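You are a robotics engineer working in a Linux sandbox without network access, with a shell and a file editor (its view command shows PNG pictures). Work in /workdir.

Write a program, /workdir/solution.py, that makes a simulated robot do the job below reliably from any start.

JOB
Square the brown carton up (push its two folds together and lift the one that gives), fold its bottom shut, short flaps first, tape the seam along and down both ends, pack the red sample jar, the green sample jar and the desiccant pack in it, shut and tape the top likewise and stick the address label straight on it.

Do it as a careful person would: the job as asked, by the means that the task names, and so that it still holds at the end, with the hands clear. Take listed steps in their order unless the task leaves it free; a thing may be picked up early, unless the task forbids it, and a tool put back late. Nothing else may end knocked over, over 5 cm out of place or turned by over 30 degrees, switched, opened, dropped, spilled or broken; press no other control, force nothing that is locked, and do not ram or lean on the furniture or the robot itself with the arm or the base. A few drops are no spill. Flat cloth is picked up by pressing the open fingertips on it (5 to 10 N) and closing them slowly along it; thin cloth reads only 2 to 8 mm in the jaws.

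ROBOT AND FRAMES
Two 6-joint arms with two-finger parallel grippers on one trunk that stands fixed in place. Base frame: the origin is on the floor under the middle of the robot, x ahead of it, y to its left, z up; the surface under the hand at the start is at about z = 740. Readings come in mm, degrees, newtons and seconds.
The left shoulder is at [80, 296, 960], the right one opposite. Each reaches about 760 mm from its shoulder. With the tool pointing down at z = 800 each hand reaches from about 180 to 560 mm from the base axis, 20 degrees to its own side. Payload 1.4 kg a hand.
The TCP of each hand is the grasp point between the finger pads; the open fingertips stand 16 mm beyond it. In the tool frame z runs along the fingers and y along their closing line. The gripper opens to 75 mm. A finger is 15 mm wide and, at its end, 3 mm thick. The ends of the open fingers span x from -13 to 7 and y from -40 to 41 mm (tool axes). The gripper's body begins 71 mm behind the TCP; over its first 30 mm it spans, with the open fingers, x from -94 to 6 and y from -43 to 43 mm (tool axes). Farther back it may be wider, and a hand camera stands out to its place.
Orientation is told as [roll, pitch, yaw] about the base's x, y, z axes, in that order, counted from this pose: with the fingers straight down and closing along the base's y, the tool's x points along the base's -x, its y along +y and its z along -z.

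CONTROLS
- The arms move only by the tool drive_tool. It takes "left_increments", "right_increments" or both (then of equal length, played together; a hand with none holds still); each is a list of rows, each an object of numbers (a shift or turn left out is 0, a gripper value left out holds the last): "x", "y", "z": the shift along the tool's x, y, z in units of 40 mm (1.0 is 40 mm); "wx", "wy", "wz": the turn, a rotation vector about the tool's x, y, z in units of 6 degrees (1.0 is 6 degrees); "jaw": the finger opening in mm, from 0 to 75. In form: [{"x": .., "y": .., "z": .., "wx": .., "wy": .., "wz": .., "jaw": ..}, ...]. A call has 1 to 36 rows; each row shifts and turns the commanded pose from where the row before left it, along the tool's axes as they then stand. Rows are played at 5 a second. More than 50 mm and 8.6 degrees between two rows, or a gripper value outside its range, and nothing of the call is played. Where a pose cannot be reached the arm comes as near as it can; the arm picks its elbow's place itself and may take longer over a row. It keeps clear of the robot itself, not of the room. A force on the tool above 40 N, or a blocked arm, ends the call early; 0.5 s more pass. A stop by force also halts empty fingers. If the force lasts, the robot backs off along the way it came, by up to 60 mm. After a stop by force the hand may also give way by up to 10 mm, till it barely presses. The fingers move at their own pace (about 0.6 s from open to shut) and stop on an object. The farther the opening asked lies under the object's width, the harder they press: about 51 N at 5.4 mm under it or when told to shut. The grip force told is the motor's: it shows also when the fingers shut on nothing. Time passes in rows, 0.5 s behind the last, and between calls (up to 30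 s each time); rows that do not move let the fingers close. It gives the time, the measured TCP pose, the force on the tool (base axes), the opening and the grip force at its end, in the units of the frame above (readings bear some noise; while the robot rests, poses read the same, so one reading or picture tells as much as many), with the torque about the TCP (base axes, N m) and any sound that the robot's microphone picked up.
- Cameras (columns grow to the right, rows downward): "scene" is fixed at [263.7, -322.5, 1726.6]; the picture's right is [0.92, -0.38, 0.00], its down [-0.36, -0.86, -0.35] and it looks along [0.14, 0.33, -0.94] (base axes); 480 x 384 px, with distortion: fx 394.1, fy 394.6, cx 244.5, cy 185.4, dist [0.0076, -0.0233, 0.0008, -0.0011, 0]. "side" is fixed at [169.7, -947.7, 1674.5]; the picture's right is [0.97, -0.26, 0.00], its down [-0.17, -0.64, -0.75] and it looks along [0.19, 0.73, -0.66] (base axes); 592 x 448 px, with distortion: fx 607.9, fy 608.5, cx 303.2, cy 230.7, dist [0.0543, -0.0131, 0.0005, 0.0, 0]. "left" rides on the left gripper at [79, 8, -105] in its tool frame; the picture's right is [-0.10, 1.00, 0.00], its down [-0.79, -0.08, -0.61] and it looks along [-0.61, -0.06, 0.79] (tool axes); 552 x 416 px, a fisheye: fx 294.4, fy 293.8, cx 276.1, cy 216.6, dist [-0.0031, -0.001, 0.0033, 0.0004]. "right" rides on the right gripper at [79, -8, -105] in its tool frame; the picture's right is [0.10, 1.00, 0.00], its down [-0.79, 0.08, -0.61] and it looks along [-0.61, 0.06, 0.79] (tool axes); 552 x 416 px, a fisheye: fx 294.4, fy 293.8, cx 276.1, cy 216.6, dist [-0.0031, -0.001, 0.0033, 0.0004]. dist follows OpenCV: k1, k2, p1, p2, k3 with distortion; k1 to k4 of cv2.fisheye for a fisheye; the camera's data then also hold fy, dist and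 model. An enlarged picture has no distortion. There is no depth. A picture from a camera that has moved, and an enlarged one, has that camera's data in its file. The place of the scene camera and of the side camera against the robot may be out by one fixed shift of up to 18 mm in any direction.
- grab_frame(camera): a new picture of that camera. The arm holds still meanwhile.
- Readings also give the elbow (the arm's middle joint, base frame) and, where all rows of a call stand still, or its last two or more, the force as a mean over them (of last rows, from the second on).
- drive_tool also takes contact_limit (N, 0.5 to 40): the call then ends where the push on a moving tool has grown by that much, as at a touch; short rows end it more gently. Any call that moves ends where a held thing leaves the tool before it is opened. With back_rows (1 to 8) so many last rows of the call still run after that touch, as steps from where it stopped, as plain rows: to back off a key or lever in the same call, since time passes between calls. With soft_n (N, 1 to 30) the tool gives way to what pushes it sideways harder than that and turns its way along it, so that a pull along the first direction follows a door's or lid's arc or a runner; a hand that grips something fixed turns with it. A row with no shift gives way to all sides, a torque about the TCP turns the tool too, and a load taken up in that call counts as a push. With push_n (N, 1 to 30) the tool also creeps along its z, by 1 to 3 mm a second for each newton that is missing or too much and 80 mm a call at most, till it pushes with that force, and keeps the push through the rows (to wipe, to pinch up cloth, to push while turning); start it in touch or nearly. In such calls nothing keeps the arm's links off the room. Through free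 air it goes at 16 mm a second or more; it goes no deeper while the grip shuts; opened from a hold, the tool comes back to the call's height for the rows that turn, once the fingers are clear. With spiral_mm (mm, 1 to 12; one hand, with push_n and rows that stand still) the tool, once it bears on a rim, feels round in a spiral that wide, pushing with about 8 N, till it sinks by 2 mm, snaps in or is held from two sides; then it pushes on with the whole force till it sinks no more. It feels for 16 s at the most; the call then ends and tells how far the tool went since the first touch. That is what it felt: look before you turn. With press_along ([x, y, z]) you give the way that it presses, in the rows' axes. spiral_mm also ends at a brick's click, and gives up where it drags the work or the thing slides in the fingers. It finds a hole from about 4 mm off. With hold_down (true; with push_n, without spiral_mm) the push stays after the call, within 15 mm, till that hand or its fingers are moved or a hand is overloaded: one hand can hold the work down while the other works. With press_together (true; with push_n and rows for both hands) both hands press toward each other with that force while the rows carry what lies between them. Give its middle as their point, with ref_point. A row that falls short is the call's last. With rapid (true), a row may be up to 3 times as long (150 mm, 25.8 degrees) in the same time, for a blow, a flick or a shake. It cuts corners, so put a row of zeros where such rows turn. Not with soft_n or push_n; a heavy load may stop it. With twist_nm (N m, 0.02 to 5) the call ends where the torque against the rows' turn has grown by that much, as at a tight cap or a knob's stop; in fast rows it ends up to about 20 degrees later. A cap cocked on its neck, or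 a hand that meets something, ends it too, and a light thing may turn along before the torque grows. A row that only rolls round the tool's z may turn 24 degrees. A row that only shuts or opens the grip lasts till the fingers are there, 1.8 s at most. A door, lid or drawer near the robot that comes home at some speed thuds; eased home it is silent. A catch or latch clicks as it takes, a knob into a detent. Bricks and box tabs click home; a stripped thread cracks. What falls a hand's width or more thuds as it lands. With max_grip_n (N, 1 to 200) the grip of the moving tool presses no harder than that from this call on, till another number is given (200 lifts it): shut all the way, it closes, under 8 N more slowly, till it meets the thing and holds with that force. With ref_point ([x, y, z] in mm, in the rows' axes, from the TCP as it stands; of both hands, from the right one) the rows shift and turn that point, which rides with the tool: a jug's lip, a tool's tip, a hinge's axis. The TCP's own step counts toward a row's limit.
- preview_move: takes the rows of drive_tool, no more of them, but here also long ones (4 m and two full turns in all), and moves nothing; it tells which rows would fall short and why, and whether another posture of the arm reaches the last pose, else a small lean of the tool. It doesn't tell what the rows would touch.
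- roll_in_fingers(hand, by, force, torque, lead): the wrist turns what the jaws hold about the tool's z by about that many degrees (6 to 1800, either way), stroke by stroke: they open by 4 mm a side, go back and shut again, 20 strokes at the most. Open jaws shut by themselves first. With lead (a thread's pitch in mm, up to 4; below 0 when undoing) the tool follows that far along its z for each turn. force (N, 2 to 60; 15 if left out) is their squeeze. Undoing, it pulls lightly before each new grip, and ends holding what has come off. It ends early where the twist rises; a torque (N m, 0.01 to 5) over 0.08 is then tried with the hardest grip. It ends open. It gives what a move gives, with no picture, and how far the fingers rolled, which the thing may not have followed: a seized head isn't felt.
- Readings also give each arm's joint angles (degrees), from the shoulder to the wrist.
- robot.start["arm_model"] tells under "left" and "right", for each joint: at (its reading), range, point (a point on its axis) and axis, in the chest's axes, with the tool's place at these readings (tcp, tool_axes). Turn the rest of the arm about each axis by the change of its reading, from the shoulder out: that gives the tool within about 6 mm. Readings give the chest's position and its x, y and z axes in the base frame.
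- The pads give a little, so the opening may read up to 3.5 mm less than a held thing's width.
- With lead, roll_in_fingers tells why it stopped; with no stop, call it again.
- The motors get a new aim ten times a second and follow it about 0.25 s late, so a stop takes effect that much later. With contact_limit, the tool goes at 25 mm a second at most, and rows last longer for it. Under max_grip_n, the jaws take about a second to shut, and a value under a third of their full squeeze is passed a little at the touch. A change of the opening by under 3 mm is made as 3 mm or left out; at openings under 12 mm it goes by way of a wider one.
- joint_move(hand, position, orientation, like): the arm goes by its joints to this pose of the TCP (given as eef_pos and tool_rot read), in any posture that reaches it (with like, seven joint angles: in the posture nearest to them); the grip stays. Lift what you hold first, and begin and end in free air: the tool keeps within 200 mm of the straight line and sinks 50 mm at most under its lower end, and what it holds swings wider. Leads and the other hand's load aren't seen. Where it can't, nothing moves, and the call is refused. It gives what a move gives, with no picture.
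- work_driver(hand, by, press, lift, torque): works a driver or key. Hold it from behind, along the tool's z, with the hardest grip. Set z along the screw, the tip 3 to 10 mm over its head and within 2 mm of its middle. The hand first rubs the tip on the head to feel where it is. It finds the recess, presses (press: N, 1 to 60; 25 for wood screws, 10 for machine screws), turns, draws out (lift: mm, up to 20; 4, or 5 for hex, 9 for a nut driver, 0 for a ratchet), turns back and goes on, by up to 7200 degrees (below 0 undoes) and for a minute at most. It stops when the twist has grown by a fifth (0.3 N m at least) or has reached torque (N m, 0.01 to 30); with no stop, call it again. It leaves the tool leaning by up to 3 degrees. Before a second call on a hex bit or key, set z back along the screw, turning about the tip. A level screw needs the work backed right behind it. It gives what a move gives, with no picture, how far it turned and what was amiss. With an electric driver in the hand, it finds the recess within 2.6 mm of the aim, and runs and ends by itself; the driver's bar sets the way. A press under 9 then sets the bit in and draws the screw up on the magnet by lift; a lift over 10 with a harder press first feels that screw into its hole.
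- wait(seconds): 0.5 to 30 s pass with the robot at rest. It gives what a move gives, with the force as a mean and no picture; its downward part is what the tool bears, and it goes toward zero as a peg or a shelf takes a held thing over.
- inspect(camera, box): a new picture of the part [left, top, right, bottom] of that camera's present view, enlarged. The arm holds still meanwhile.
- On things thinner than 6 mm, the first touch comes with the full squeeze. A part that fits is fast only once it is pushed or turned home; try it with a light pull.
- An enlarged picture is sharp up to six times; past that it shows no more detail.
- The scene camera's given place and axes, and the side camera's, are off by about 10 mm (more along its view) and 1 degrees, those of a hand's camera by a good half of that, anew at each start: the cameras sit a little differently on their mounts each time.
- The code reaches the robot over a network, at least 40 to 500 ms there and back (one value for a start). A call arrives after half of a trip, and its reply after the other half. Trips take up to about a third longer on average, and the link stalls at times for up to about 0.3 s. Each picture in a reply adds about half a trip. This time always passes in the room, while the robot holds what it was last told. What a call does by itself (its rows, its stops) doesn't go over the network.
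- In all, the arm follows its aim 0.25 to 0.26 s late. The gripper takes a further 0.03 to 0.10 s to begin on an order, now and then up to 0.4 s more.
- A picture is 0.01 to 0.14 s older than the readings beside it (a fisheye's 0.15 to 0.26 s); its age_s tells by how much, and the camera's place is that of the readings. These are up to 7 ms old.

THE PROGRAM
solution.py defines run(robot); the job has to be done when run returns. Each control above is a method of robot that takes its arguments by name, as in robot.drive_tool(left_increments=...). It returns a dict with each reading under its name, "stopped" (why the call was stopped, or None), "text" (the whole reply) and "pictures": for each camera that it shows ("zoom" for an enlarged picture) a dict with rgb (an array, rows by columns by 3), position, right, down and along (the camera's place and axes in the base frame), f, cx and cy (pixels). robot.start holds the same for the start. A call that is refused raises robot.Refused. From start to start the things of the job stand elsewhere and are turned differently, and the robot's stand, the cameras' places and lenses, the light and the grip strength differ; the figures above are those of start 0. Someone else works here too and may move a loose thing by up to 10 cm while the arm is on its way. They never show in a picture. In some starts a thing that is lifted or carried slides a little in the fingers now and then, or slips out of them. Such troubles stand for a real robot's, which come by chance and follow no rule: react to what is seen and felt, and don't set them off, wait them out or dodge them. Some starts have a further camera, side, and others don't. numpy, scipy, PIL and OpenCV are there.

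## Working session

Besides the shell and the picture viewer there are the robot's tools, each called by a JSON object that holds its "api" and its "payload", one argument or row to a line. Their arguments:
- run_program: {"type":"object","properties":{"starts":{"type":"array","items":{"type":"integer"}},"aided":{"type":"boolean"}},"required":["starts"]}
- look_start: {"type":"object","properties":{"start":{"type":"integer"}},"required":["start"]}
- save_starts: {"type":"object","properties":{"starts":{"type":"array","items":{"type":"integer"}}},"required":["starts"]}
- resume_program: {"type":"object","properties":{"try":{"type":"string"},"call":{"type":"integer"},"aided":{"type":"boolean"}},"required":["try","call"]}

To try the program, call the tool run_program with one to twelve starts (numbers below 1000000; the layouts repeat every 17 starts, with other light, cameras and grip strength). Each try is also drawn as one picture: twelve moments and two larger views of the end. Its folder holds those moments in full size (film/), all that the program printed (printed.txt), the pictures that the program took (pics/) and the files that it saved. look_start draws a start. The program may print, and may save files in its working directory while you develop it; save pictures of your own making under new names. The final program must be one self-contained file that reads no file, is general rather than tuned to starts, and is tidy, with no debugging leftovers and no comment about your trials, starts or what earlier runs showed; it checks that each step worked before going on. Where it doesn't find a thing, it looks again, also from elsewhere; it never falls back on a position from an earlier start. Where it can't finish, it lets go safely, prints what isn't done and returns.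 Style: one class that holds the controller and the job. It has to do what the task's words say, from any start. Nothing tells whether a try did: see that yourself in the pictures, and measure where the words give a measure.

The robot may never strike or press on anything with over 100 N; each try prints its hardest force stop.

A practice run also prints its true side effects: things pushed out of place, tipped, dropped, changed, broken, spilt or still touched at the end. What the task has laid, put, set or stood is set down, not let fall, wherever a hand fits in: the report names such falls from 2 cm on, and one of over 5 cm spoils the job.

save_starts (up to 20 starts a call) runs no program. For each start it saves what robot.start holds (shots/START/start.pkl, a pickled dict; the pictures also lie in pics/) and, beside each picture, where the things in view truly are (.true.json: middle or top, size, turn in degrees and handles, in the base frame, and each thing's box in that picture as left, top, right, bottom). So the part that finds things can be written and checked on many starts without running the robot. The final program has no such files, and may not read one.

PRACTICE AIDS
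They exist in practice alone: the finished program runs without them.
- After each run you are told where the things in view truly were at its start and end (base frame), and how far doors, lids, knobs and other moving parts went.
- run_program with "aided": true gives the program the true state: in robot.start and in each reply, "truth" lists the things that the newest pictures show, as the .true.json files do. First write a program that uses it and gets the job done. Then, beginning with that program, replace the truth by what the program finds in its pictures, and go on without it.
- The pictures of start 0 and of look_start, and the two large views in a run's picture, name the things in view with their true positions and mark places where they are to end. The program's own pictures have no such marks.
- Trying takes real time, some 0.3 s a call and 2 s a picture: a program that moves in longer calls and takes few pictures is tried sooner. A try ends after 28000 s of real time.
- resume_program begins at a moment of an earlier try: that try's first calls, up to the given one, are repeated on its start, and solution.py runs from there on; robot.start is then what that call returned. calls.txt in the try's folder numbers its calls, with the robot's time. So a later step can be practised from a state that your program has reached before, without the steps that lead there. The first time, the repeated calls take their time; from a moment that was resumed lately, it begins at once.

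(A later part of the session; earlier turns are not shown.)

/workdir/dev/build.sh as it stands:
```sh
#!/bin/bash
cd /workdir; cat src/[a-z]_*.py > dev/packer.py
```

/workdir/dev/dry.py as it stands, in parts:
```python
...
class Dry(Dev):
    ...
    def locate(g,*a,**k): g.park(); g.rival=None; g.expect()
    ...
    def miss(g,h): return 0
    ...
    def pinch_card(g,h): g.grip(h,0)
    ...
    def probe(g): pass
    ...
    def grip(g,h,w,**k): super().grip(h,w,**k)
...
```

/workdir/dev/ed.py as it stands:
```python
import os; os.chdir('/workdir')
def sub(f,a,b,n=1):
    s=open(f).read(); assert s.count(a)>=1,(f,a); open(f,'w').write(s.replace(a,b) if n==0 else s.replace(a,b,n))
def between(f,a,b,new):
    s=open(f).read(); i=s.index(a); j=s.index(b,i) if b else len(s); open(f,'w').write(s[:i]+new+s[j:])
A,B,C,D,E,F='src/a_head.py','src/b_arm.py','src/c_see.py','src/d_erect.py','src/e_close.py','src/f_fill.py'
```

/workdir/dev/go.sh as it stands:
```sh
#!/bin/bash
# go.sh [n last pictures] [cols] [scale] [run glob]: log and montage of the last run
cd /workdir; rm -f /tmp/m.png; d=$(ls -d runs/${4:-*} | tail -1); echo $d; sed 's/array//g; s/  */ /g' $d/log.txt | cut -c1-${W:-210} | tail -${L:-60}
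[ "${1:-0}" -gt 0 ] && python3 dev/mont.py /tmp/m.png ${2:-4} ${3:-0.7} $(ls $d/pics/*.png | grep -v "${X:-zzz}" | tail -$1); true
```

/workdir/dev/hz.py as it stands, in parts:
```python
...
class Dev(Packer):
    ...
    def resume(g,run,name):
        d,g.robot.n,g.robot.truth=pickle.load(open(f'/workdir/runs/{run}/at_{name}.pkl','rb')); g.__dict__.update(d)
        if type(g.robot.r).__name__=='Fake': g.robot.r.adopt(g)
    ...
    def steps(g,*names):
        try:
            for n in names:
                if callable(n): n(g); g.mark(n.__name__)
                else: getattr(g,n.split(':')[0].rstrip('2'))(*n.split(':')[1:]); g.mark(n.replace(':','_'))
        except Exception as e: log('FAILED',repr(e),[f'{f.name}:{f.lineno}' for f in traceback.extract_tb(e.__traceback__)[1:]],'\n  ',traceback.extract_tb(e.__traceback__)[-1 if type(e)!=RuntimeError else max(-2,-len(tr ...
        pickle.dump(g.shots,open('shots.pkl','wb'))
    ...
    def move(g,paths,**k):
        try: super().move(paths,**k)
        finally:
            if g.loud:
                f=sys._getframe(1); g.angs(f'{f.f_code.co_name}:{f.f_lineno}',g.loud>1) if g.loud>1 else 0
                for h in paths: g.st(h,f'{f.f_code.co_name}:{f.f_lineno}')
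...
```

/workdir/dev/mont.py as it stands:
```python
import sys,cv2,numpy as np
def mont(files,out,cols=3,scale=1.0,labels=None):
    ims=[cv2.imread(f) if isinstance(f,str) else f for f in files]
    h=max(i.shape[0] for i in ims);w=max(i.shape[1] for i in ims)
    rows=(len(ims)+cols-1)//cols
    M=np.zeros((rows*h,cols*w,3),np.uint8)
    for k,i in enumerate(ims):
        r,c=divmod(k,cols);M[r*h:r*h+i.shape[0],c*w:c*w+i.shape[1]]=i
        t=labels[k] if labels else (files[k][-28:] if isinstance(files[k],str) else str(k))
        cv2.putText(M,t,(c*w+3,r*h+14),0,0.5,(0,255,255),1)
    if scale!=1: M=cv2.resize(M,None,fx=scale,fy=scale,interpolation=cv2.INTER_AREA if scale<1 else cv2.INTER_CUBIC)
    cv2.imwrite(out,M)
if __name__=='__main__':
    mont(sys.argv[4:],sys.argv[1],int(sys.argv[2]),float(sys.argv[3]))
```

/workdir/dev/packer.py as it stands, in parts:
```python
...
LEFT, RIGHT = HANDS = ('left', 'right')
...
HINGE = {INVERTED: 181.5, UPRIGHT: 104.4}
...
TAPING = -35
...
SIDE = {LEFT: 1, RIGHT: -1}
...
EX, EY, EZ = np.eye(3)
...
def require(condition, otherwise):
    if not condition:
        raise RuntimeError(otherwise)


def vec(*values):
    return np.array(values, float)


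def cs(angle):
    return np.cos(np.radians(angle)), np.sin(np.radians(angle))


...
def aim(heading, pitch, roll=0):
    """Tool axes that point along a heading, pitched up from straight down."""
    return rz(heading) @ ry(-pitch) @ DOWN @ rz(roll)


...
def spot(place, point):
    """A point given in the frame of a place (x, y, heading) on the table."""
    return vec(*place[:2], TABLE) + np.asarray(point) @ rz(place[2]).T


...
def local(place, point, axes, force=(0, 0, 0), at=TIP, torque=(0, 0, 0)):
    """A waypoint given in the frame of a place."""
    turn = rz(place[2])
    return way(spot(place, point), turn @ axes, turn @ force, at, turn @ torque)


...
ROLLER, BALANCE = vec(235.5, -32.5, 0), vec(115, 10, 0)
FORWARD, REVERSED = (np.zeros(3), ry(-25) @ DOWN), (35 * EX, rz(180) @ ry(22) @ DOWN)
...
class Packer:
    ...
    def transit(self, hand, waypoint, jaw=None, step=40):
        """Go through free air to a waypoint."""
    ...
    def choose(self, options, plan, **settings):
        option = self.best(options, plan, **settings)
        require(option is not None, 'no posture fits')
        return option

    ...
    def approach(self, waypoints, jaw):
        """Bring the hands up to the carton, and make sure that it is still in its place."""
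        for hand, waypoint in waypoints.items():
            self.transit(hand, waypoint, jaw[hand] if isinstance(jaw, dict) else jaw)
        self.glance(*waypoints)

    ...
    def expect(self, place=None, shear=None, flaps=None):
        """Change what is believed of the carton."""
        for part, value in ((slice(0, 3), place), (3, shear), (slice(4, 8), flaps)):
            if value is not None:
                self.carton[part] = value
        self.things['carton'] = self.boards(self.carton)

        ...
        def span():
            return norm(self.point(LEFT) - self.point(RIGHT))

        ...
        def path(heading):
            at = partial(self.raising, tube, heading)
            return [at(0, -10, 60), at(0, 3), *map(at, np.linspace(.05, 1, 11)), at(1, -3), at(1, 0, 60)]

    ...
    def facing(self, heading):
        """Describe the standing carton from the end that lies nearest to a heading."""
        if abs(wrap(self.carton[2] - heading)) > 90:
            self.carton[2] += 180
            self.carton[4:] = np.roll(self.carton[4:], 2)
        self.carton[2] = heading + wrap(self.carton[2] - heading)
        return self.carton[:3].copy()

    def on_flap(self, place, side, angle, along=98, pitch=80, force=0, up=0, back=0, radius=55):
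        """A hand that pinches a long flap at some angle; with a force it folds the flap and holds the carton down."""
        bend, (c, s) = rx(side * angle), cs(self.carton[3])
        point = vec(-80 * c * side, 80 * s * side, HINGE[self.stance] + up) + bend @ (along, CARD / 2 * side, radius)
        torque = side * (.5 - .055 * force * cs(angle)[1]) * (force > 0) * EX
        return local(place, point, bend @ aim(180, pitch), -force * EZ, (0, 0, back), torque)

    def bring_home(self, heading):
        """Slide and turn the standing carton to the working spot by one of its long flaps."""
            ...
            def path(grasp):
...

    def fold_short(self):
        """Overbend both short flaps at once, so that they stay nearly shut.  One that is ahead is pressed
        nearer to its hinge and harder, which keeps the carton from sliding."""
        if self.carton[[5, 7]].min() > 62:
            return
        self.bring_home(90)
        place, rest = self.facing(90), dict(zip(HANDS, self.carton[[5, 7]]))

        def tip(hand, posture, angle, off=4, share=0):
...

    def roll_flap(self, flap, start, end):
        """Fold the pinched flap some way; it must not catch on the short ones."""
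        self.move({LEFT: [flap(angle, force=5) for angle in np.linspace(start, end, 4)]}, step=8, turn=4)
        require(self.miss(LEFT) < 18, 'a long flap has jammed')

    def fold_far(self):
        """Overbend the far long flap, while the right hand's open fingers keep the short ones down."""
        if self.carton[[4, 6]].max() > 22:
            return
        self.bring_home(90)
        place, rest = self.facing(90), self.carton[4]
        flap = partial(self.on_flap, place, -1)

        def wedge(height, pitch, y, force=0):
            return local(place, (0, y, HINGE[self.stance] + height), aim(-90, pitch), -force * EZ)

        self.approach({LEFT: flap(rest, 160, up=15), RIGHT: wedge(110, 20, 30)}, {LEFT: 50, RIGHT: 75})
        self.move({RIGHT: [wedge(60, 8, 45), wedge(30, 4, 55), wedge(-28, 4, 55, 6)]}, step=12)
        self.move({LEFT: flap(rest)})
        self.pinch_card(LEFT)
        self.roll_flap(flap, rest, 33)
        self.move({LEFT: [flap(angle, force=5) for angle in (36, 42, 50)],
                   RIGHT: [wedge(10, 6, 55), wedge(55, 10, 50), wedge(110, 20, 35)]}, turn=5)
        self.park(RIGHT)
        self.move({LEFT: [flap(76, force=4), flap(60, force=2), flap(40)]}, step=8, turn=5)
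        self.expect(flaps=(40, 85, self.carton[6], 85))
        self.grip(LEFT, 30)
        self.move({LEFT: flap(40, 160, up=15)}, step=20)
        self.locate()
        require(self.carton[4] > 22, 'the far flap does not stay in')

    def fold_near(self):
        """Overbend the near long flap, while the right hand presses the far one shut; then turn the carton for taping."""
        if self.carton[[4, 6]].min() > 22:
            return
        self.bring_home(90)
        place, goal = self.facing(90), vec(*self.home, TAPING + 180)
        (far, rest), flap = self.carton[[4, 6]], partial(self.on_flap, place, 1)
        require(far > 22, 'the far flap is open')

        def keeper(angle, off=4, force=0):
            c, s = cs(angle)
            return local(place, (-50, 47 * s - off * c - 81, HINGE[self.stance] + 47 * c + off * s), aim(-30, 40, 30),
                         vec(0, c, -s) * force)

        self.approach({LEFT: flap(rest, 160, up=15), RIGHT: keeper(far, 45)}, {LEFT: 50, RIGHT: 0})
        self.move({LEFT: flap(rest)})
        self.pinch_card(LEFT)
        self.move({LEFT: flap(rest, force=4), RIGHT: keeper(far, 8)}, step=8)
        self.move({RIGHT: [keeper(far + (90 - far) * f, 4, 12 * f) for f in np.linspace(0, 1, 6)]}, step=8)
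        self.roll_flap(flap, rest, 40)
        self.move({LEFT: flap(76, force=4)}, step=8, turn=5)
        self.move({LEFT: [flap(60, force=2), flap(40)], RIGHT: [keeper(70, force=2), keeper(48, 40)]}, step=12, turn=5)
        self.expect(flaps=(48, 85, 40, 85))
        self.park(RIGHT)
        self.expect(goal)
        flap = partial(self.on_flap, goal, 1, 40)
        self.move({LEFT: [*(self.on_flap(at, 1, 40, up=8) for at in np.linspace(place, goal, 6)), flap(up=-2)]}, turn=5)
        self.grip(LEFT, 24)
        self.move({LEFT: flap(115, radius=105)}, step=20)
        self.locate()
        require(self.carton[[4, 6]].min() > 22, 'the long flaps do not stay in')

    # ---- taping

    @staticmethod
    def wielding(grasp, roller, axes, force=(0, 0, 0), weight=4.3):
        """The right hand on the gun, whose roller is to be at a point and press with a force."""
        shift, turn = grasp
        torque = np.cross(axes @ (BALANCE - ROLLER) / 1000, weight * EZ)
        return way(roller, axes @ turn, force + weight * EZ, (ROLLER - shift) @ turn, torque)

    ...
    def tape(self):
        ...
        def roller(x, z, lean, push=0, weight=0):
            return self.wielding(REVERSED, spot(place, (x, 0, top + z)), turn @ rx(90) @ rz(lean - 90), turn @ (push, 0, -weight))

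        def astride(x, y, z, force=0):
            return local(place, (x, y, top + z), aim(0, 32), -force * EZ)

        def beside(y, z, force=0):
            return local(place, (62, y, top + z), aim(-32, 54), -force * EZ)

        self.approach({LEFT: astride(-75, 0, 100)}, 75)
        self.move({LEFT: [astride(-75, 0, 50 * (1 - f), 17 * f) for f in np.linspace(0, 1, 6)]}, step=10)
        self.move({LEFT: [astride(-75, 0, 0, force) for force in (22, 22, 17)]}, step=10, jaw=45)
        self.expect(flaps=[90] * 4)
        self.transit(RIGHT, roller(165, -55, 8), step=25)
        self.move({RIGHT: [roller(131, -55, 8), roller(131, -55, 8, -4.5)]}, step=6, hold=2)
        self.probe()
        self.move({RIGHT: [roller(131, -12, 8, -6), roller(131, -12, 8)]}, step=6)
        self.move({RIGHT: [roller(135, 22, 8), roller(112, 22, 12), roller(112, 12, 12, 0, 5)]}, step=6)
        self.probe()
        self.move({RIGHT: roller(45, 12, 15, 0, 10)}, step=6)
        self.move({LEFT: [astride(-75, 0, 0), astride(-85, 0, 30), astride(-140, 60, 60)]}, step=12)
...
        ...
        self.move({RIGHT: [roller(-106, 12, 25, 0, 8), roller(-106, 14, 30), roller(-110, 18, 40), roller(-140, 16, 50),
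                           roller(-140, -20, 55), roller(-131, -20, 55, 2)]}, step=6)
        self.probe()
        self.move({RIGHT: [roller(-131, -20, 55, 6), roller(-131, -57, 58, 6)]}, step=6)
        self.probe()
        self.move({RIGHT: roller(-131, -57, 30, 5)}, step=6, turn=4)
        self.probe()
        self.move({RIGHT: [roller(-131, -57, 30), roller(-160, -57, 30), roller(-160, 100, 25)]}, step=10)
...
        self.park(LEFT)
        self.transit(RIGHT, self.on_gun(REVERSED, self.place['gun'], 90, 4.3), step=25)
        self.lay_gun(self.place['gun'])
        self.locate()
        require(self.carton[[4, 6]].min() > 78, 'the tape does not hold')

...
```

{"api": "resume_program", "payload": {
  "try": "061_start0",
  "call": 142,
  "aided": true
}}

```text
start 0: the program ran to its end; ended at 401 s after 68 calls; force stops 0; side effects: parcel left bottom is still touched; parcel front bottom is still touched; parcel gun is still touched; picture: runs/066_start0/film.png
truly, at the start (base frame, mm): brown carton middle [412.0, -70.0, 742.0], turned -90.0 degrees; red sample jar middle [300.0, 237.0, 760.0], turned 121.0 degrees; brown carton inside top [367.0, -70.0, 823.0], turned -90.0 degrees; green sample jar middle [424.0, 189.0, 760.0], turned -6.0 degrees; desiccant pack middle [430.0, 304.0, 752.0], turned -174.0 degrees; address label middle [527.0, 190.0, 815.0], turned -90.0 degrees; brown carton left bottom flap middle [325.0, -35.0, 748.0], turned to 0.0 degrees (shut 90.0, open 0.0); brown carton front bottom flap middle [321.0, -70.0, 742.0], turned to 0.0 degrees (shut 90.0, open 0.0); brown carton left wall middle [412.0, -35.0, 748.0], turned to 2.0 degrees (shut 90.0, open 0.0); brown carton back bottom flap middle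 [321.0, -230.0, 751.0], turned to 0.0 degrees (shut 90.0, open 0.0); brown carton right bottom flap middle [324.0, -265.0, 745.0], turned to -0.0 degrees (shut 90.0, open 0.0); brown carton back wall middle [412.0, -230.0, 751.0], turned to 178.0 degrees (shut 90.0, open 0.0); brown carton left top flap middle [499.0, -35.0, 748.0], turned to 0.0 degrees (shut 90.0, open 0.0); brown carton front top flap middle [503.0, -70.0, 742.0], turned to 0.0 degrees (shut 90.0, open 0.0); brown carton right wall middle [412.0, -265.0, 745.0], turned to 2.0 degrees (shut 90.0, open 0.0); brown carton back top flap middle [503.0, -230.0, 751.0], turned to 0.0 degrees (shut 90.0, open 0.0)
truly, at the end (base frame, mm): brown carton middle [404.0, -158.0, 871.0], turned -45.0 degrees; red sample jar middle [300.0, 237.0, 760.0], turned 121.0 degrees; brown carton inside top [461.0, -100.0, 916.0], turned -45.0 degrees; green sample jar middle [424.0, 189.0, 760.0], turned -6.0 degrees; desiccant pack middle [430.0, 304.0, 752.0], turned -174.0 degrees; address label middle [527.0, 190.0, 815.0], turned -90.0 degrees; brown carton left bottom flap middle [408.0, -47.0, 918.0], turned to 90.6 degrees (shut 90.0, open 0.0); brown carton front bottom flap middle [421.0, -141.0, 955.0], turned to 37.0 degrees (shut 90.0, open 0.0); blue tape gun middle [538.0, -220.0, 1040.0], turned -61.0 degrees; brown carton left wall middle [379.0, -18.0, 871.0], turned to 89.8 degrees (shut 90.0, open 0.0); brown carton back bottom flap middle [501.0, -61.0, 954.0], turned to 38.6 degrees (shut 90.0, open 0.0); brown carton right bottom flap middle [516.0, -154.0, 921.0], turned to 86.1 degrees (shut 90.0, open 0.0); brown carton back wall middle [519.0, -43.0, 871.0], turned to 90.2 degrees (shut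 90.0, open 0.0); brown carton left top flap middle [379.0, -18.0, 784.0], turned to -0.0 degrees (shut 90.0, open 0.0); brown carton front top flap middle [403.0, -159.0, 780.0], turned to -0.9 degrees (shut 90.0, open 0.0); brown carton right wall middle [544.0, -183.0, 871.0], turned to 89.8 degrees (shut 90.0, open 0.0)
truly, parts that move: brown carton left bottom flap turns from 90 (shut) to 0 (open) degrees: 0 at the start, 0 to 103.5 on the way, 90.6 at the end; brown carton front bottom flap turns from 90 (shut) to 0 (open) degrees: 0 at the start, -2.1 to 78.7 on the way, 37 at the end; brown carton left wall turns from 90 (shut) to 0 (open) degrees: 2 at the start, 2 to 90.1 on the way, 89.8 at the end; brown carton back bottom flap turns from 90 (shut) to 0 (open) degrees: 0 at the start, -1.4 to 50.6 on the way, 38.6 at the end; brown carton right bottom flap turns from 90 (shut) to 0 (open) degrees: -0 at the start, -0 to 111.9 on the way, 86.1 at the end; brown carton back wall turns from 90 (shut) to 0 (open) degrees: 178 at the start, 89.9 to 178 on the way, 90.2 at the end; brown carton left top flap turns from 90 (shut) to 0 (open) degrees: 0 at the start, 0 to 0 on the way, -0 at the end; brown carton front top flap turns from 90 (shut) to 0 (open) degrees: 0 at the start, -7 to 0.7 on the way, -0.9 at the end
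```

```bash
cd /workdir; L=90 bash dev/go.sh
```

```text
runs/066_start0
#148 fold_far:1300 lbf=103 rbf=111 rw=88 [ 441.3 -129.7 -92.4] z=871 tilt=90
#148 fold_far:1300 r tip=[ 386.9 -131.4 890.7] e=[-0.6 -1.8 -2.8] er=[-1.2 -0.3 -0.2] F=[1.6 0.6 4.5] w=74.6
#150 fold_far:1301 lbf=103 rbf=111 rw=88 [ 441.3 -129.7 -92.4] z=871 tilt=90
#150 fold_far:1301 l tip=[527.9 -54.6 979.7] e=[-0.5 1.6 3.1] er=[-0.2 -0.2 -0.1] F=[-7.6 1.6 -0.3] w=50.0
#153 roll_flap:1285 bbf=33 lbf=102 rbf=112 rw=88 [ 446.3 -129.7 -93.4] z=871 tilt=90
#153 roll_flap:1285 l tip=[496.2 -53.6 971.7] e=[-0. 1.3 2.8] er=[-0.9 -0. -1.6] F=[2.2 0. 4.7] w=2.8
#155 fold_far:1304 bbf=50 lbf=87 rbf=92 rw=88 [ 448.3 -132.3 -92.4] z=871 tilt=90
#155 fold_far:1304 l tip=[483.1 -55.3 959.7] e=[-0.7 -0.9 1.3] er=[-0.7 -0.7 -1.2] F=[ 3.6 -0.5 3.7] w=2.8
#155 fold_far:1304 r tip=[ 405.4 -129.2 1022.2] e=[-1.8 1. -9.2] er=[-0.6 1.2 0. ] F=[ 0. -0.3 -2.1] w=74.7
#158 fold_far:1307 bbf=42 lbf=87 rbf=92 rw=88 [ 450.8 -136.3 -91.4] z=871 tilt=90
#158 fold_far:1307 l tip=[491.5 -56.8 964. ] e=[ 0.4 -2. -1.1] er=[-0.7 -1.3 -0.2] F=[-2.5 0.8 -0.5] w=2.8
#161 fold_far:1310 bbf=35 lbf=87 rbf=92 [ 450.8 -136.3 -91.4] z=871 tilt=90
#161 fold_far:1310 l tip=[496.1 3.9 975.2] e=[ 2.5 -3.3 -4.7] er=[ 0. -0.1 0.2] F=[ 3.8 -1.5 -2.1] w=29.7
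#165 seen [ 451 -136 88 93 37 82 -2 90] | bbf=35 lbf=87 rbf=92 rw=88 [ 450.8 -136.3 -91.4] z=871 tilt=90
== fold_far call 165 t=310.6
#171 fold_near:1329 bbf=35 lbf=87 rbf=92 rw=88 [ 450.8 -136.3 -91.4] z=871 tilt=90
#171 fold_near:1329 l tip=[367.7 -46.5 975.4] e=[-1.8 1.7 -1.1] er=[-0.1 0.2 -0. ] F=[-3.3 1.7 0.2] w=49.7
#174 fold_near:1331 bbf=34 lbf=82 rbf=92 rw=88 [ 449.3 -135.8 -91.4] z=872 tilt=90
#174 fold_near:1331 l tip=[366.6 -48.2 977.4] e=[-3. 0.1 0.7] er=[-0.2 2.5 0.1] F=[0.8 0.4 5.1] w=2.6
#174 fold_near:1331 r tip=[ 512.9 -186.9 963.6] e=[ 4.6 1.2 -0.3] er=[ 0.1 -0.7 0.1] F=[ 5.2 -0.2 1.7] w=0.0
#176 fold_near:1332 bbf=35 fbf=4 lbf=83 rbf=88 rw=88 [ 426.7 -139.1 -94.4] z=871 tilt=89
#176 fold_near:1332 r tip=[ 512. -199. 927.2] e=[ 27.2 -10.7 1.4] er=[-3.5 -6.2 -1.6] F=[ 5.6 0.5 11.5] w=0.0
#178 roll_flap:1285 bbf=35 fbf=42 lbf=87 rbf=86 rw=90 [ 425.7 -141.1 -96.4] z=871 tilt=90
#178 roll_flap:1285 l tip=[391. -52.6 960.8] e=[-15.9 -3.2 -4.2] er=[-0.1 2.6 -3.1] F=[-1.3 0.6 4.5] w=2.8
#180 fold_near:1334 bbf=36 btf=-4 fbf=79 lbf=89 rbf=89 rw=88 [ 424.7 -139.1 -96.4] z=871 tilt=90
#180 fold_near:1334 l tip=[409.3 -50.2 929.7] e=[-16.5 -0.2 -6.6] er=[ 0.8 3.4 -3. ] F=[-7.1 2.1 3.4] w=2.8
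#182 fold_near:1335 bbf=35 fbf=41 lbf=89 rbf=88 rw=88 [ 446.3 -138.2 -94.4] z=871 tilt=90
#182 fold_near:1335 l tip=[405.1 -49.2 962.1] e=[-2.2 0.1 -3. ] er=[-0.8 1. -1.4] F=[ 3.3 -1. -0.7] w=2.6
#182 fold_near:1335 r tip=[ 521.6 -187.8 981.6] e=[-0.7 1. -1.1] er=[-0.7 -0.5 -0.2] F=[-5.7 0.5 -2.6] w=0.0
#185 fold_near:1340 bbf=35 fbf=39 lbf=89 rbf=88 rw=88 [ 453.8 -135.3 -36.4] z=873 tilt=90
#185 fold_near:1340 l tip=[ 356.4 -119.6 965.9] e=[-2. -1.1 2.9] er=[-0.4 -0.3 -0.7] F=[-1.3 2.4 3.5] w=2.6
#188 fold_near:1342 bbf=35 fbf=39 lbf=89 rbf=88 rw=88 [ 452.8 -135.8 -36.4] z=871 tilt=90
#188 fold_near:1342 l tip=[ 364.4 -86.3 1003.1] e=[ 1.3 -4.1 -0.2] er=[-0.7 -0.2 0.2] F=[ 1.7 -3.5 -1.4] w=23.6
#192 seen [ 455 -139 143 93 37 82 41 88] | bbf=35 fbf=39 lbf=89 rbf=88 rw=88 [ 452.8 -135.8 -36.4] z=871 tilt=90
== fold_near call 192 t=351.4
== <lambda> call 192 t=351.4
#206 probe tape:1423 bbf=41 fbf=37 ftf=-7 lbf=93 rbf=86 rw=90 [ 462.5 -103.4 -44.4] z=871 tilt=90
#206 l tip=[ 376.5 -103.1 923.3] e=[-16.7 -8. -1.2] er=[-2. 4.4 -1.6] F=[-0.7 0.5 17.6] w=45.5
#206 r tip=[ 569.5 -204.4 1058.2] e=[ -3.5 2.5 -11.2] er=[0.9 3.2 0. ] F=[ 7.2 -2.8 -2.9] w=21.8
 roller [115.7 -4.3 -65.6]
#209 probe tape:1426 bbf=40 fbf=37 ftf=-7 lbf=93 rbf=86 rw=90 [ 462.5 -102.9 -44.4] z=871 tilt=90
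#209 l tip=[ 376.4 -102.6 922.6] e=[-16.7 -7.5 -1.9] er=[-1.9 4.5 -1.4] F=[-1.3 -0.4 18.5] w=45.4
#209 r tip=[ 548.9 -197.1 1104.5] e=[ 1.9 -9.1 -30.9] er=[-2.2 4.5 -2.6] F=[ 3.3 -0.9 -3.1] w=21.8
 roller [110.4 -22.3 -18.5]
#210 STOP stopped in row 13 (left hand): the held thing left the tool; the commanded pose is now the measured one
FAILED RuntimeError('stopped in row 13 (left hand): the held thing left the tool; the commanded pose is now the measured one') ['tape:1427', 'move:67', 'move:385', 'play:359', 'drive:343'] 
 self.drive(**arguments)
== failed call 210 t=401.4
```

```bash
cd /workdir; python3 - <<'E'
import sys; sys.path.insert(0,'dev')
from ed import *
between(E,"    def fold_short(","    def roll_flap(",'''    def fold_pair(self, place, flaps, hinge, reach, torque, end, postures):
        """Overbend the flaps to the left and right of a place, both at once so that the carton does not slide.
        One that is ahead is pressed nearer to its hinge and harder."""
        rest = dict(zip(HANDS, self.carton[flaps]))
        first = min(rest.values())

        def tip(hand, change, angle, off=4, share=0):
            lead = max(min(rest[hand], 60) - angle, 0)
            (c, s), side, radius = cs(angle + lead), SIDE[hand], reach - lead / 3.5
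            point = (0, side * (hinge[0] - radius * s + off * c), HINGE[self.stance] + hinge[1] + radius * c + off * s)
            axes = aim(*vec(*postures[hand]) + (side * change[0], change[1] - max(angle - 70, 0) / 5, 0))
            return local(place, point, axes, vec(0, -side * c, -s) * share * torque / radius)

        def tips(change):
            moments = [(first, 40), (first, 10), (first, 4, .3),
                       *((angle, 4, min(1, .3 + (angle - first) / 10)) for angle in np.linspace(first + 3, end, 15)),
                       (end - 20, 4), (end - 40, 10), (end - 50, 45)]
            return {hand: [tip(hand, change, *moment) for moment in moments] for hand in HANDS}

        paths = tips(self.choose(product((0, 15, 30), (0, -7, -14)), tips, opening=0))
        self.approach({hand: path[0] for hand, path in paths.items()}, 0)
        self.move({hand: path[1:-3] for hand, path in paths.items()}, step=8, hold=2)
        self.carton[flaps] = end * .55
        self.expect()
        self.move({hand: path[-3:] for hand, path in paths.items()})
        self.locate()

    def fold_short(self):
        if self.carton[[5, 7]].min() < 62:
            self.bring_home(90)
            self.fold_pair(self.facing(90) - (0, 0, 90), [5, 7], (116, -3), 62, 330, 124,
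                           {LEFT: (-90, 52, 0), RIGHT: (90, 52, 0)})
            require(self.carton[[5, 7]].min() > 62, 'the short flaps do not stay in')

''')
between(E,"    def roll_flap(","    def fold_far(",'''    def roll_flap(self, flap, rest):
        """Pinch a long flap and fold it as far as it takes to get onto the short ones."""
        self.move({LEFT: flap(rest)})
        self.pinch_card(LEFT)
        self.move({LEFT: [flap(angle, force=5) for angle in np.linspace(rest, 35, 4)]}, step=8, turn=4)
        require(self.miss(LEFT) < 18, 'a long flap has jammed')

    def overbend(self, flap):
        self.move({LEFT: [flap(55, force=5), flap(77, force=5)]}, step=8, turn=5, hold=1)
        self.move({LEFT: [flap(60, force=2), flap(40)]}, step=8, turn=5)

''')
sub(E,"""        self.move({LEFT: flap(rest)})
        self.pinch_card(LEFT)
        self.roll_flap(flap, rest, 33)
        self.move({LEFT: [flap(angle, force=5) for angle in (36, 42, 50)],""","""        self.roll_flap(flap, rest)
        self.move({LEFT: [flap(angle, force=5) for angle in (37, 42, 50)],""")
sub(E,"self.move({LEFT: [flap(76, force=4), flap(60, force=2), flap(40)]}, step=8, turn=5)","self.overbend(flap)")
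between(E,"    def fold_near(","    # ---- taping",'''    def fold_near(self):
        """Overbend the near long flap, and turn the carton by it for taping."""
        if self.carton[[4, 6]].min() > 22:
            return
        self.bring_home(90)
        place, goal = self.facing(90), vec(*self.home, TAPING + 180)
        (far, rest), flap = self.carton[[4, 6]], partial(self.on_flap, place, 1)
        require(far > 22, 'the far flap is open')
        self.approach({LEFT: flap(rest, 160, up=15)}, 50)
        self.roll_flap(flap, rest)
        self.overbend(flap)
        self.expect(goal, flaps=(far, 85, 40, 85))
        flap = partial(self.on_flap, goal, 1, 40)
        self.move({LEFT: [*(self.on_flap(at, 1, 40, up=8) for at in np.linspace(place, goal, 6)), flap(up=-2)]}, turn=5)
        self.grip(LEFT, 24)
        self.move({LEFT: flap(115, radius=105)}, step=20)
        self.locate()
        require(self.carton[[4, 6]].min() > 22, 'the long flaps do not stay in')

    def press_long(self):
        """Press both long flaps right down, so that they come to rest within one hand's span."""
        self.bring_home(TAPING)
        self.fold_pair(self.facing(TAPING), [6, 4], (81, 0), 58, 600, 90, {LEFT: (-45, 62, -30), RIGHT: (90, 58, 50)})
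        require(self.carton[[4, 6]].min() > 40, 'the long flaps spring back too far')

''')
E
bash dev/build.sh;  cat > solution.py <<'E'
import sys; sys.path.insert(0,'/workdir/dev')
from hz import *
def run(robot):
    g=Dev(robot); g.resume('061_start0','142'); g.loud=2
    g.steps('fold_far','fold_near','press_long',lambda g:setattr(g,'loud',0),'tape','turn_over','pack:red','pack:green','pack:pack','fold_short2','fold_far2','fold_near2','press_long2','tape2')
E
python3 dev/dry.py 0 | grep -v "carry\|tape 1"
```

```text
-- start 0
  tight roll_flap 1288 {'hh': 9}
  tight roll_flap 1290 {'hh': 1}
  tight fold_far 1311 {'hh': 4}
  tight fold_pair 1273 {'hh': -1}
  tight fold_pair 1273 {'hh': 9}
  tight roll_flap 1288 {'hh': 10}
  tight roll_flap 1290 {'hh': 4}
  tight fold_far 1311 {'hh': 9}
  tight fold_pair 1273 {'hh': -2}
== tape2 call 336 t=618 cpu=13
```

{"api": "resume_program", "payload": {
  "try": "061_start0",
  "call": 142,
  "aided": true
}}

```text
start 0: the program ran to its end; ended at 480 s after 100 calls; force stops 0; side effects: none; picture: runs/067_start0/film.png
truly, at the start (base frame, mm): brown carton middle [412.0, -70.0, 742.0], turned -90.0 degrees; red sample jar middle [300.0, 237.0, 760.0], turned 121.0 degrees; brown carton inside top [367.0, -70.0, 823.0], turned -90.0 degrees; green sample jar middle [424.0, 189.0, 760.0], turned -6.0 degrees; desiccant pack middle [430.0, 304.0, 752.0], turned -174.0 degrees; address label middle [527.0, 190.0, 815.0], turned -90.0 degrees; brown carton left bottom flap middle [325.0, -35.0, 748.0], turned to 0.0 degrees (shut 90.0, open 0.0); brown carton front bottom flap middle [321.0, -70.0, 742.0], turned to 0.0 degrees (shut 90.0, open 0.0); brown carton left wall middle [412.0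, -35.0, 748.0], turned to 2.0 degrees (shut 90.0, open 0.0); brown carton back bottom flap middle [321.0, -230.0, 751.0], turned to 0.0 degrees (shut 90.0, open 0.0); brown carton right bottom flap middle [324.0, -265.0, 745.0], turned to -0.0 degrees (shut 90.0, open 0.0); brown carton back wall middle [412.0, -230.0, 751.0], turned to 178.0 degrees (shut 90.0, open 0.0); brown carton left top flap middle [499.0, -35.0, 748.0], turned to 0.0 degrees (shut 90.0, open 0.0); brown carton front top flap middle [503.0, -70.0, 742.0], turned to 0.0 degrees (shut 90.0, open 0.0); brown carton right wall middle [412.0, -265.0, 745.0], turned to 2.0 degrees (shut 90.0, open 0.0); brown carton back top flap middle [503.0, -230.0, 751.0], turned to 0.0 degrees (shut 90.0, open 0.0)
truly, at the end (base frame, mm): brown carton middle [258.0, -28.0, 871.0], turned -34.0 degrees; red sample jar middle [300.0, 237.0, 760.0], turned 121.0 degrees; brown carton inside top [304.0, 39.0, 916.0], turned -34.0 degrees; green sample jar middle [424.0, 189.0, 760.0], turned -6.0 degrees; desiccant pack middle [430.0, 304.0, 752.0], turned -174.0 degrees; address label middle [527.0, 190.0, 815.0], turned -90.0 degrees; brown carton back wall middle [356.0, 103.0, 871.0], turned to 92.4 degrees (shut 90.0, open 0.0); brown carton back bottom flap middle [333.0, 69.0, 922.0], turned to 89.7 degrees (shut 90.0, open 0.0); brown carton left bottom flap middle [243.0, 79.0, 918.0], turned to 89.7 degrees (shut 90.0, open 0.0); brown carton left wall middle [210.0, 103.0, 871.0], turned to 87.6 degrees (shut 90.0, open 0.0); brown carton back top flap middle [355.0, 103.0, 780.0], turned to 0.7 degrees (shut 90.0, open 0.0); label feeder middle [553.0, 190.0, 777.0], turned -90.0 degrees; brown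 carton right bottom flap middle [371.0, -4.0, 918.0], turned to 89.7 degrees (shut 90.0, open 0.0); brown carton front bottom flap middle [281.0, 5.0, 922.0], turned to 89.8 degrees (shut 90.0, open 0.0); brown carton left top flap middle [211.0, 103.0, 784.0], turned to 1.0 degrees (shut 90.0, open 0.0); brown carton right wall middle [403.0, -29.0, 871.0], turned to 87.6 degrees (shut 90.0, open 0.0)
truly, parts that move: brown carton left bottom flap turns from 90 (shut) to 0 (open) degrees: 0 at the start, 0 to 104.6 on the way, 89.7 at the end; brown carton front bottom flap turns from 90 (shut) to 0 (open) degrees: 0 at the start, -2.2 to 90.3 on the way, 89.8 at the end; brown carton left wall turns from 90 (shut) to 0 (open) degrees: 2 at the start, 2 to 89.6 on the way, 87.6 at the end; brown carton back bottom flap turns from 90 (shut) to 0 (open) degrees: 0 at the start, -1.4 to 90.3 on the way, 89.7 at the end; brown carton right bottom flap turns from 90 (shut) to 0 (open) degrees: -0 at the start, -0 to 111.2 on the way, 89.7 at the end; brown carton back wall turns from 90 (shut) to 0 (open) degrees: 178 at the start, 90.4 to 178 on the way, 92.4 at the end; brown carton left top flap turns from 90 (shut) to 0 (open) degrees: 0 at the start, 0 to 1 on the way, 1 at the end; brown carton front top flap turns from 90 (shut) to 0 (open) degrees: 0 at the start, -2.7 to 1.3 on the way, 1.2 at the end
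```

```bash
cd /workdir; L=90 bash dev/go.sh | tail -n +9
```

```text
#155 fold_far:1311 l tip=[483.6 -54.8 958.2] e=[-0.1 -0.4 -0.2] er=[-0.4 -0.7 -1.3] F=[ 2.1 -1.4 4.3] w=2.8
#155 fold_far:1311 r tip=[ 406.4 -128.3 1024. ] e=[-0.8 1.8 -7.3] er=[-0.4 1. 0.2] F=[5.1 1.6 2.4] w=74.7
#158 overbend:1294 bbf=76 lbf=88 rbf=92 rw=88 [ 447.3 -131.8 -92.4] z=871 tilt=90
#158 overbend:1294 l tip=[470.3 -53.9 933.3] e=[-1.4 0. -2.3] er=[ 0.1 0.5 -0.8] F=[0.7 1.1 5.9] w=2.8
#160 overbend:1295 bbf=42 lbf=88 rbf=92 rw=88 [ 450.8 -135.8 -92.4] z=872 tilt=90
#160 overbend:1295 l tip=[492.2 -56.5 963.7] e=[ 1. -1.7 -1.3] er=[-0.6 -1.8 -0.1] F=[-1.9 -0.1 0. ] w=2.8
#163 fold_far:1317 bbf=38 lbf=83 rbf=91 [ 450.8 -135.8 -91.4] z=871 tilt=90
#163 fold_far:1317 l tip=[497.1 5.3 974.4] e=[ 3.4 -1.9 -5.5] er=[-0.2 0.3 0.4] F=[ 1.7 -1. -1.9] w=29.7
#167 seen [ 451 -136 88 93 40 90 -3 85] | bbf=38 lbf=83 rbf=91 rw=88 [ 450.8 -135.8 -91.4] z=871 tilt=90
== fold_far call 167 t=312.7
#171 roll_flap:1288 bbf=38 lbf=83 rbf=91 rw=88 [ 450.8 -135.8 -91.4] z=871 tilt=90
#171 roll_flap:1288 l tip=[368.8 -46.9 974.6] e=[-0.8 0.9 -1.9] er=[ 0.2 0.1 -0. ] F=[-3. 3. -0.8] w=49.7
#174 roll_flap:1290 bbf=29 fbf=35 lbf=86 rbf=85 rw=90 [ 452.3 -135.8 -91.4] z=871 tilt=90
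#174 roll_flap:1290 l tip=[403.1 -49.8 965.6] e=[-1. -1. -2.] er=[0.1 0.2 0.1] F=[-3.8 1.4 5. ] w=2.6
#176 overbend:1294 bbf=29 fbf=78 lbf=89 rbf=89 rw=88 [ 453.3 -135.8 -90.4] z=871 tilt=90
#176 overbend:1294 l tip=[426.2 -49.9 931. ] e=[-1.2 -0.4 -4.5] er=[0.4 1.7 0.5] F=[-2.9 2.2 5.2] w=2.6
#178 overbend:1295 bbf=29 fbf=41 lbf=88 rbf=88 rw=88 [ 455.3 -135.3 -91.4] z=872 tilt=90
#178 overbend:1295 l tip=[409.4 -48.3 961.4] e=[ 1.4 0.6 -3.5] er=[-0.1 1.2 -0.1] F=[ 5. -0.9 -0.6] w=2.6
#180 fold_near:1334 bbf=29 fbf=39 lbf=88 rbf=88 rw=88 [ 456.8 -130.3 -35.4] z=872 tilt=90
#180 fold_near:1334 l tip=[ 358.3 -117.5 961.4] e=[-0.2 1. -1.3] er=[ 0.5 0.1 -0.5] F=[-0.9 0.3 1.3] w=2.6
#183 fold_near:1336 bbf=29 fbf=39 lbf=88 rbf=88 rw=88 [ 456.8 -130.8 -35.4] z=871 tilt=90
#183 fold_near:1336 l tip=[ 365.1 -84.9 1003.6] e=[ 1.9 -2.7 0.3] er=[-0.9 -0. 0.1] F=[ 2.1 -4.2 -2.4] w=23.6
#187 seen [ 458 -134 145 92 31 73 39 93] | bbf=29 fbf=39 lbf=88 rbf=88 rw=88 [ 456.8 -130.8 -35.4] z=871 tilt=90
== fold_near call 187 t=341.6
#193 fold_pair:1273 bbf=90 btf=5 fbf=90 lbf=90 rbf=90 rw=89 [ 452.8 -126.3 -33.4] z=871 tilt=90
#193 fold_pair:1273 l tip=[ 455.5 -114.6 928.9] e=[-15.3 0.8 3.4] er=[-0.9 4.4 -1.8] F=[-4.3 1.6 12.3] w=0.0
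#193 fold_pair:1273 r tip=[ 441.4 -152.2 928.3] e=[-3.7 0.5 2.8] er=[ 0.7 0.8 -0.1] F=[-2.5 -2.8 12.1] w=0.0
#195 fold_pair:1276 bbf=49 fbf=48 lbf=88 rbf=88 rw=89 [ 449.8 -130.3 -33.4] z=871 tilt=90
#195 fold_pair:1276 l tip=[503.4 -71.1 995.4] e=[-0.3 -1. 0.5] er=[-0.2 0.1 0.4] F=[-4.7 0.9 -1.7] w=0.0
#195 fold_pair:1276 r tip=[ 411.4 -196.7 986.1] e=[-1.8 1.2 -8.5] er=[-0.2 1.1 -0.4] F=[ 0.2 0.8 -2.1] w=0.0
#200 seen [ 452 -134 -34 91 51 95 51 90] | bbf=49 fbf=48 lbf=88 rbf=88 rw=89 [ 449.8 -130.3 -33.4] z=871 tilt=90
== press_long call 200 t=364.6
== <lambda> call 200 t=364.6
#214 probe tape:1423 bbf=90 fbf=90 lbf=90 rbf=90 rw=88 [ 449.8 -130.3 -32.4] z=871 tilt=90
#214 l tip=[387.2 -89.7 926.9] e=[-1.9 2.3 2.2] er=[ 0.5 0.8 -0.3] F=[-1.5 2.8 18.4] w=45.8
#214 r tip=[ 573.4 -194.2 1062.4] e=[-0.2 1.1 -7.3] er=[0.1 1.3 0.2] F=[ 5.4 -3.4 -4.7] w=21.8
 roller [126.1 -1.5 -62.1]
#215 SOUND heard: rip
#216 SOUND heard: rip
#217 probe tape:1426 bbf=90 fbf=90 lbf=90 rbf=90 [ 449.8 -130.3 -32.4] z=871 tilt=90?
#217 l tip=[387.2 -89.7 927.4] e=[-1.9 2.3 2.7] er=[ 0.5 0.8 -0.3] F=[-2.3 3. 18.9] w=45.6
#217 r tip=[ 553.6 -181.7 1122.9] e=[ 7.2 -4.4 -13.3] er=[-1.6 0.6 -1. ] F=[ 7.1 -1.6 1.2] w=21.8
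 roller [121.6 -5.7 -1.2]
#219 SOUND heard: snap
#222 probe tape:1431 bbf=90 fbf=90 lbf=90 rbf=90 rw=88 [296.8 3.8 -42.4] z=874 tilt=89
#222 l tip=[578.9 -49.8 978.5] e=[-2. 1.2 3.7] er=[0.2 0. 0.5] F=[-5. 1.4 -1.5] w=0.0
#222 r tip=[ 345.4 -67.2 1071.7] e=[ 0.3 -22.4 -54.5] er=[-9. 7.7 -4.1] F=[ 5.5 -0.4 -1.3] w=21.8
 roller [-78.8 -62.1 -39.3]
#226 probe tape:1435 bbf=90 fbf=90 lbf=90 rbf=90 rw=88 [300.5 37.8 -34.4] z=871 tilt=90
#226 l tip=[485. -69.2 816. ] e=[ -48.3 47.7 -104.4] er=[14.3 16.1 2.2] F=[-2.1 1.2 1. ] w=0.0
#226 r tip=[ 241. 22.1 1059.2] e=[ 8.1 -8.6 14.3] er=[-3.2 -4.7 -2.6] F=[-0.8 2.4 0.1] w=21.8
 roller [-106.4 -9.7 9.3]
#228 probe tape:1437 bbf=90 fbf=90 lbf=90 rbf=90 rw=88 [299. 38.8 -35.4] z=871 tilt=90
#228 l tip=[485. -69.2 816. ] e=[ -48.3 47.7 -104.4] er=[14.3 16.1 2.2] F=[-1.8 1.2 0.8] w=0.0
#228 r tip=[ 250.3 1.9 1009.9] e=[ 22.2 -31.3 10.1] er=[-8.2 -6.6 -8.1] F=[ 1.1 -0.9 0.6] w=21.8
 roller [-76.4 -43.6 -17.6]
#230 probe tape:1439 bbf=90 fbf=90 lbf=90 rbf=90 rw=88 [299. 38.8 -35.4] z=871 tilt=90
#230 l tip=[485. -69.2 816. ] e=[ -48.3 47.7 -104.4] er=[14.3 16.1 2.2] F=[-1.1 1.1 0.8] w=0.0
#230 r tip=[ 313.9 -34.4 1052.9] e=[ 19.7 -24.1 -1.8] er=[-6.9 -6. -5.6] F=[-1.2 1.5 -3.4] w=21.8
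 roller [-73.7 -25.3 -45.2]
#242 seen [301 35 -36 91 78 73 78 90] | bbf=90 fbf=90 lbf=90 rbf=90 rw=88 [300.5 34.3 -34.4] z=871 tilt=90
FAILED RuntimeError('the tape does not hold') ['tape:1446', 'require:49'] 
 require(self.carton[[4, 6]].min() > 78, 'the tape does not hold')
== failed call 242 t=478.8
```

```bash
cd /workdir; ls runs/067_start0/pics/*zoom.png | tail -8; python3 dev/mont.py /tmp/m.png 3 1.0 $(ls runs/067_start0/pics/*zoom.png | tail -7 | head -3) $(ls runs/067_start0/pics/*zoom.png | tail -1); grep "^21[3-9]\|^22[0-3]" runs/067_start0/calls.txt
```

```text
runs/067_start0/pics/239_zoom.png
runs/067_start0/pics/257_zoom.png
runs/067_start0/pics/260_zoom.png
runs/067_start0/pics/266_zoom.png
runs/067_start0/pics/270_zoom.png
runs/067_start0/pics/272_zoom.png
runs/067_start0/pics/275_zoom.png
runs/067_start0/pics/286_zoom.png
213 401.5 s drive_tool
214 401.6 s inspect
215 405.2 s drive_tool
216 409.6 s drive_tool
217 409.8 s inspect
218 413.1 s drive_tool
219 417.0 s drive_tool
220 419.5 s drive_tool
221 424.6 s drive_tool
222 424.7 s inspect
223 429.0 s drive_tool
```

View /tmp/m.png

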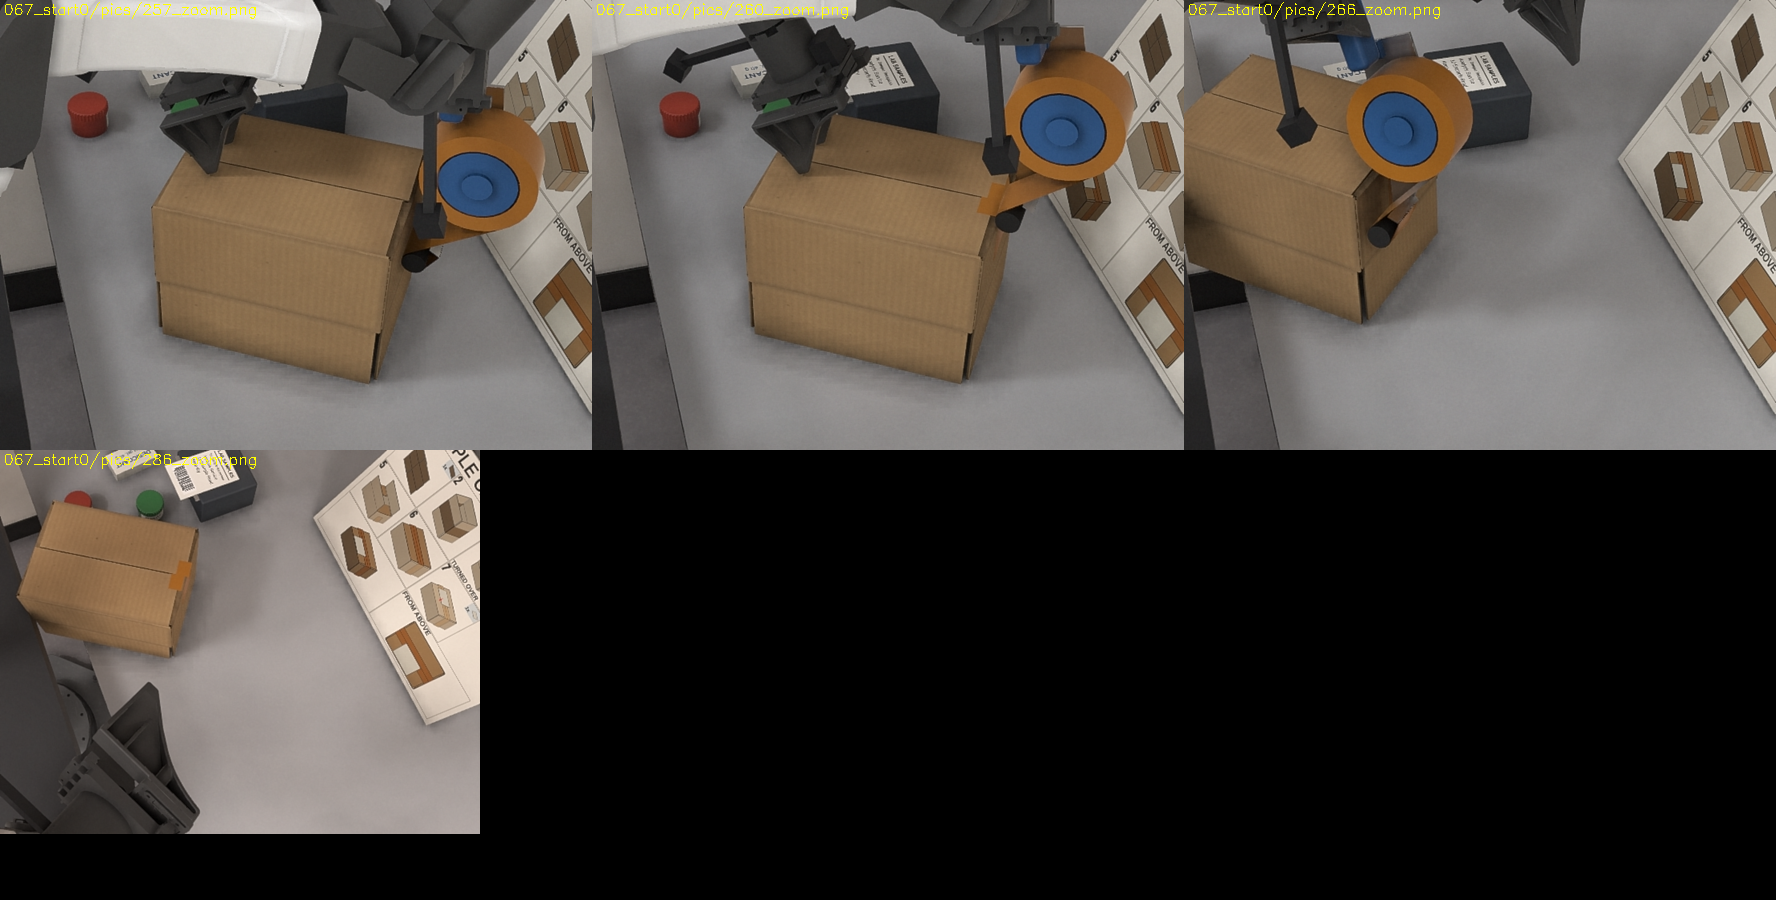

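```bash
cd /workdir; python3 - <<'E'
import sys; sys.path.insert(0,'dev')
from ed import *
between(E,"        self.transit(RIGHT, roller(165, -55, 8), step=25)","        self.move({LEFT: [beside(58, 0), beside(100, 50)]})",'''        self.transit(RIGHT, roller(165, -50, 8), step=25)
        self.move({RIGHT: [roller(131, -50, 8), roller(131, -50, 8, -5)]}, step=6, hold=2)
        self.probe()
        self.move({RIGHT: [roller(131, -30, 8, -6), roller(131, 0, 8, -6)]}, step=6)
        self.probe()
        self.move({RIGHT: [roller(131, 0, 8), roller(135, 36, 8), roller(102, 36, 12)]}, step=8, hold=1)
        self.probe()
        self.move({RIGHT: [roller(102, 12, 12), roller(102, 12, 12, 0, 8)]}, step=6, hold=1)
        self.probe()
        require(abs(rolling()[2] - 12) < 10, 'the roller is not on top')
        self.move({RIGHT: roller(45, 12, 15, 0, 10)}, step=6)
        self.move({LEFT: [astride(-75, 0, 0), astride(-85, 0, 30), astride(-140, 60, 60)]}, step=12)
        self.transit(LEFT, beside(140, 50), jaw=0)
        self.move({RIGHT: [roller(-20, 12, 20, 0, 8), roller(-85, 12, 25, 0, 8)]}, step=8)
        self.probe()
        self.move({LEFT: [beside(58, 30), beside(58, 0), beside(58, 0, 12.5)]}, step=12)
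        self.move({RIGHT: roller(-106, 12, 35, 0, 7)}, step=6, hold=1)
        self.probe()
        top += rolling()[2] - 12
        self.move({RIGHT: [roller(-106, 14, 35), roller(-112, 26, 42), roller(-146, 22, 50), roller(-146, -16, 55),
                           roller(-131, -16, 55)]}, step=6, hold=1)
        self.probe()
        self.move({RIGHT: roller(-131, -16, 55, 6)}, step=6, hold=1)
        self.probe()
        self.move({RIGHT: roller(-131, -55, 58, 6)}, step=6, hold=1)
        self.probe()
        self.move({RIGHT: roller(-131, -55, 30, 5)}, step=6, turn=4)
        self.probe()
        self.move({RIGHT: [roller(-131, -55, 30), roller(-160, -55, 30), roller(-160, 100, 25)]}, step=10)
        self.probe()
''')
sub(E,"        def astride(x, y, z, force=0):",'''        def rolling():
            return (self.point(RIGHT, (ROLLER - REVERSED[0]) @ REVERSED[1]) - spot(place, top * EZ)) @ turn

        def astride(x, y, z, force=0):''')
E
bash dev/build.sh;  cat > solution.py <<'E'
import sys; sys.path.insert(0,'/workdir/dev')
from hz import *
def run(robot):
    g=Dev(robot); g.resume('067_start0','200')
    g.steps('tape')
E
python3 dev/dry.py 0 | grep -v "carry"
```

```text
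-- start 0
  tight tape 1452 {'al': 14}
  tight tape 1454 {'al': 14}
```

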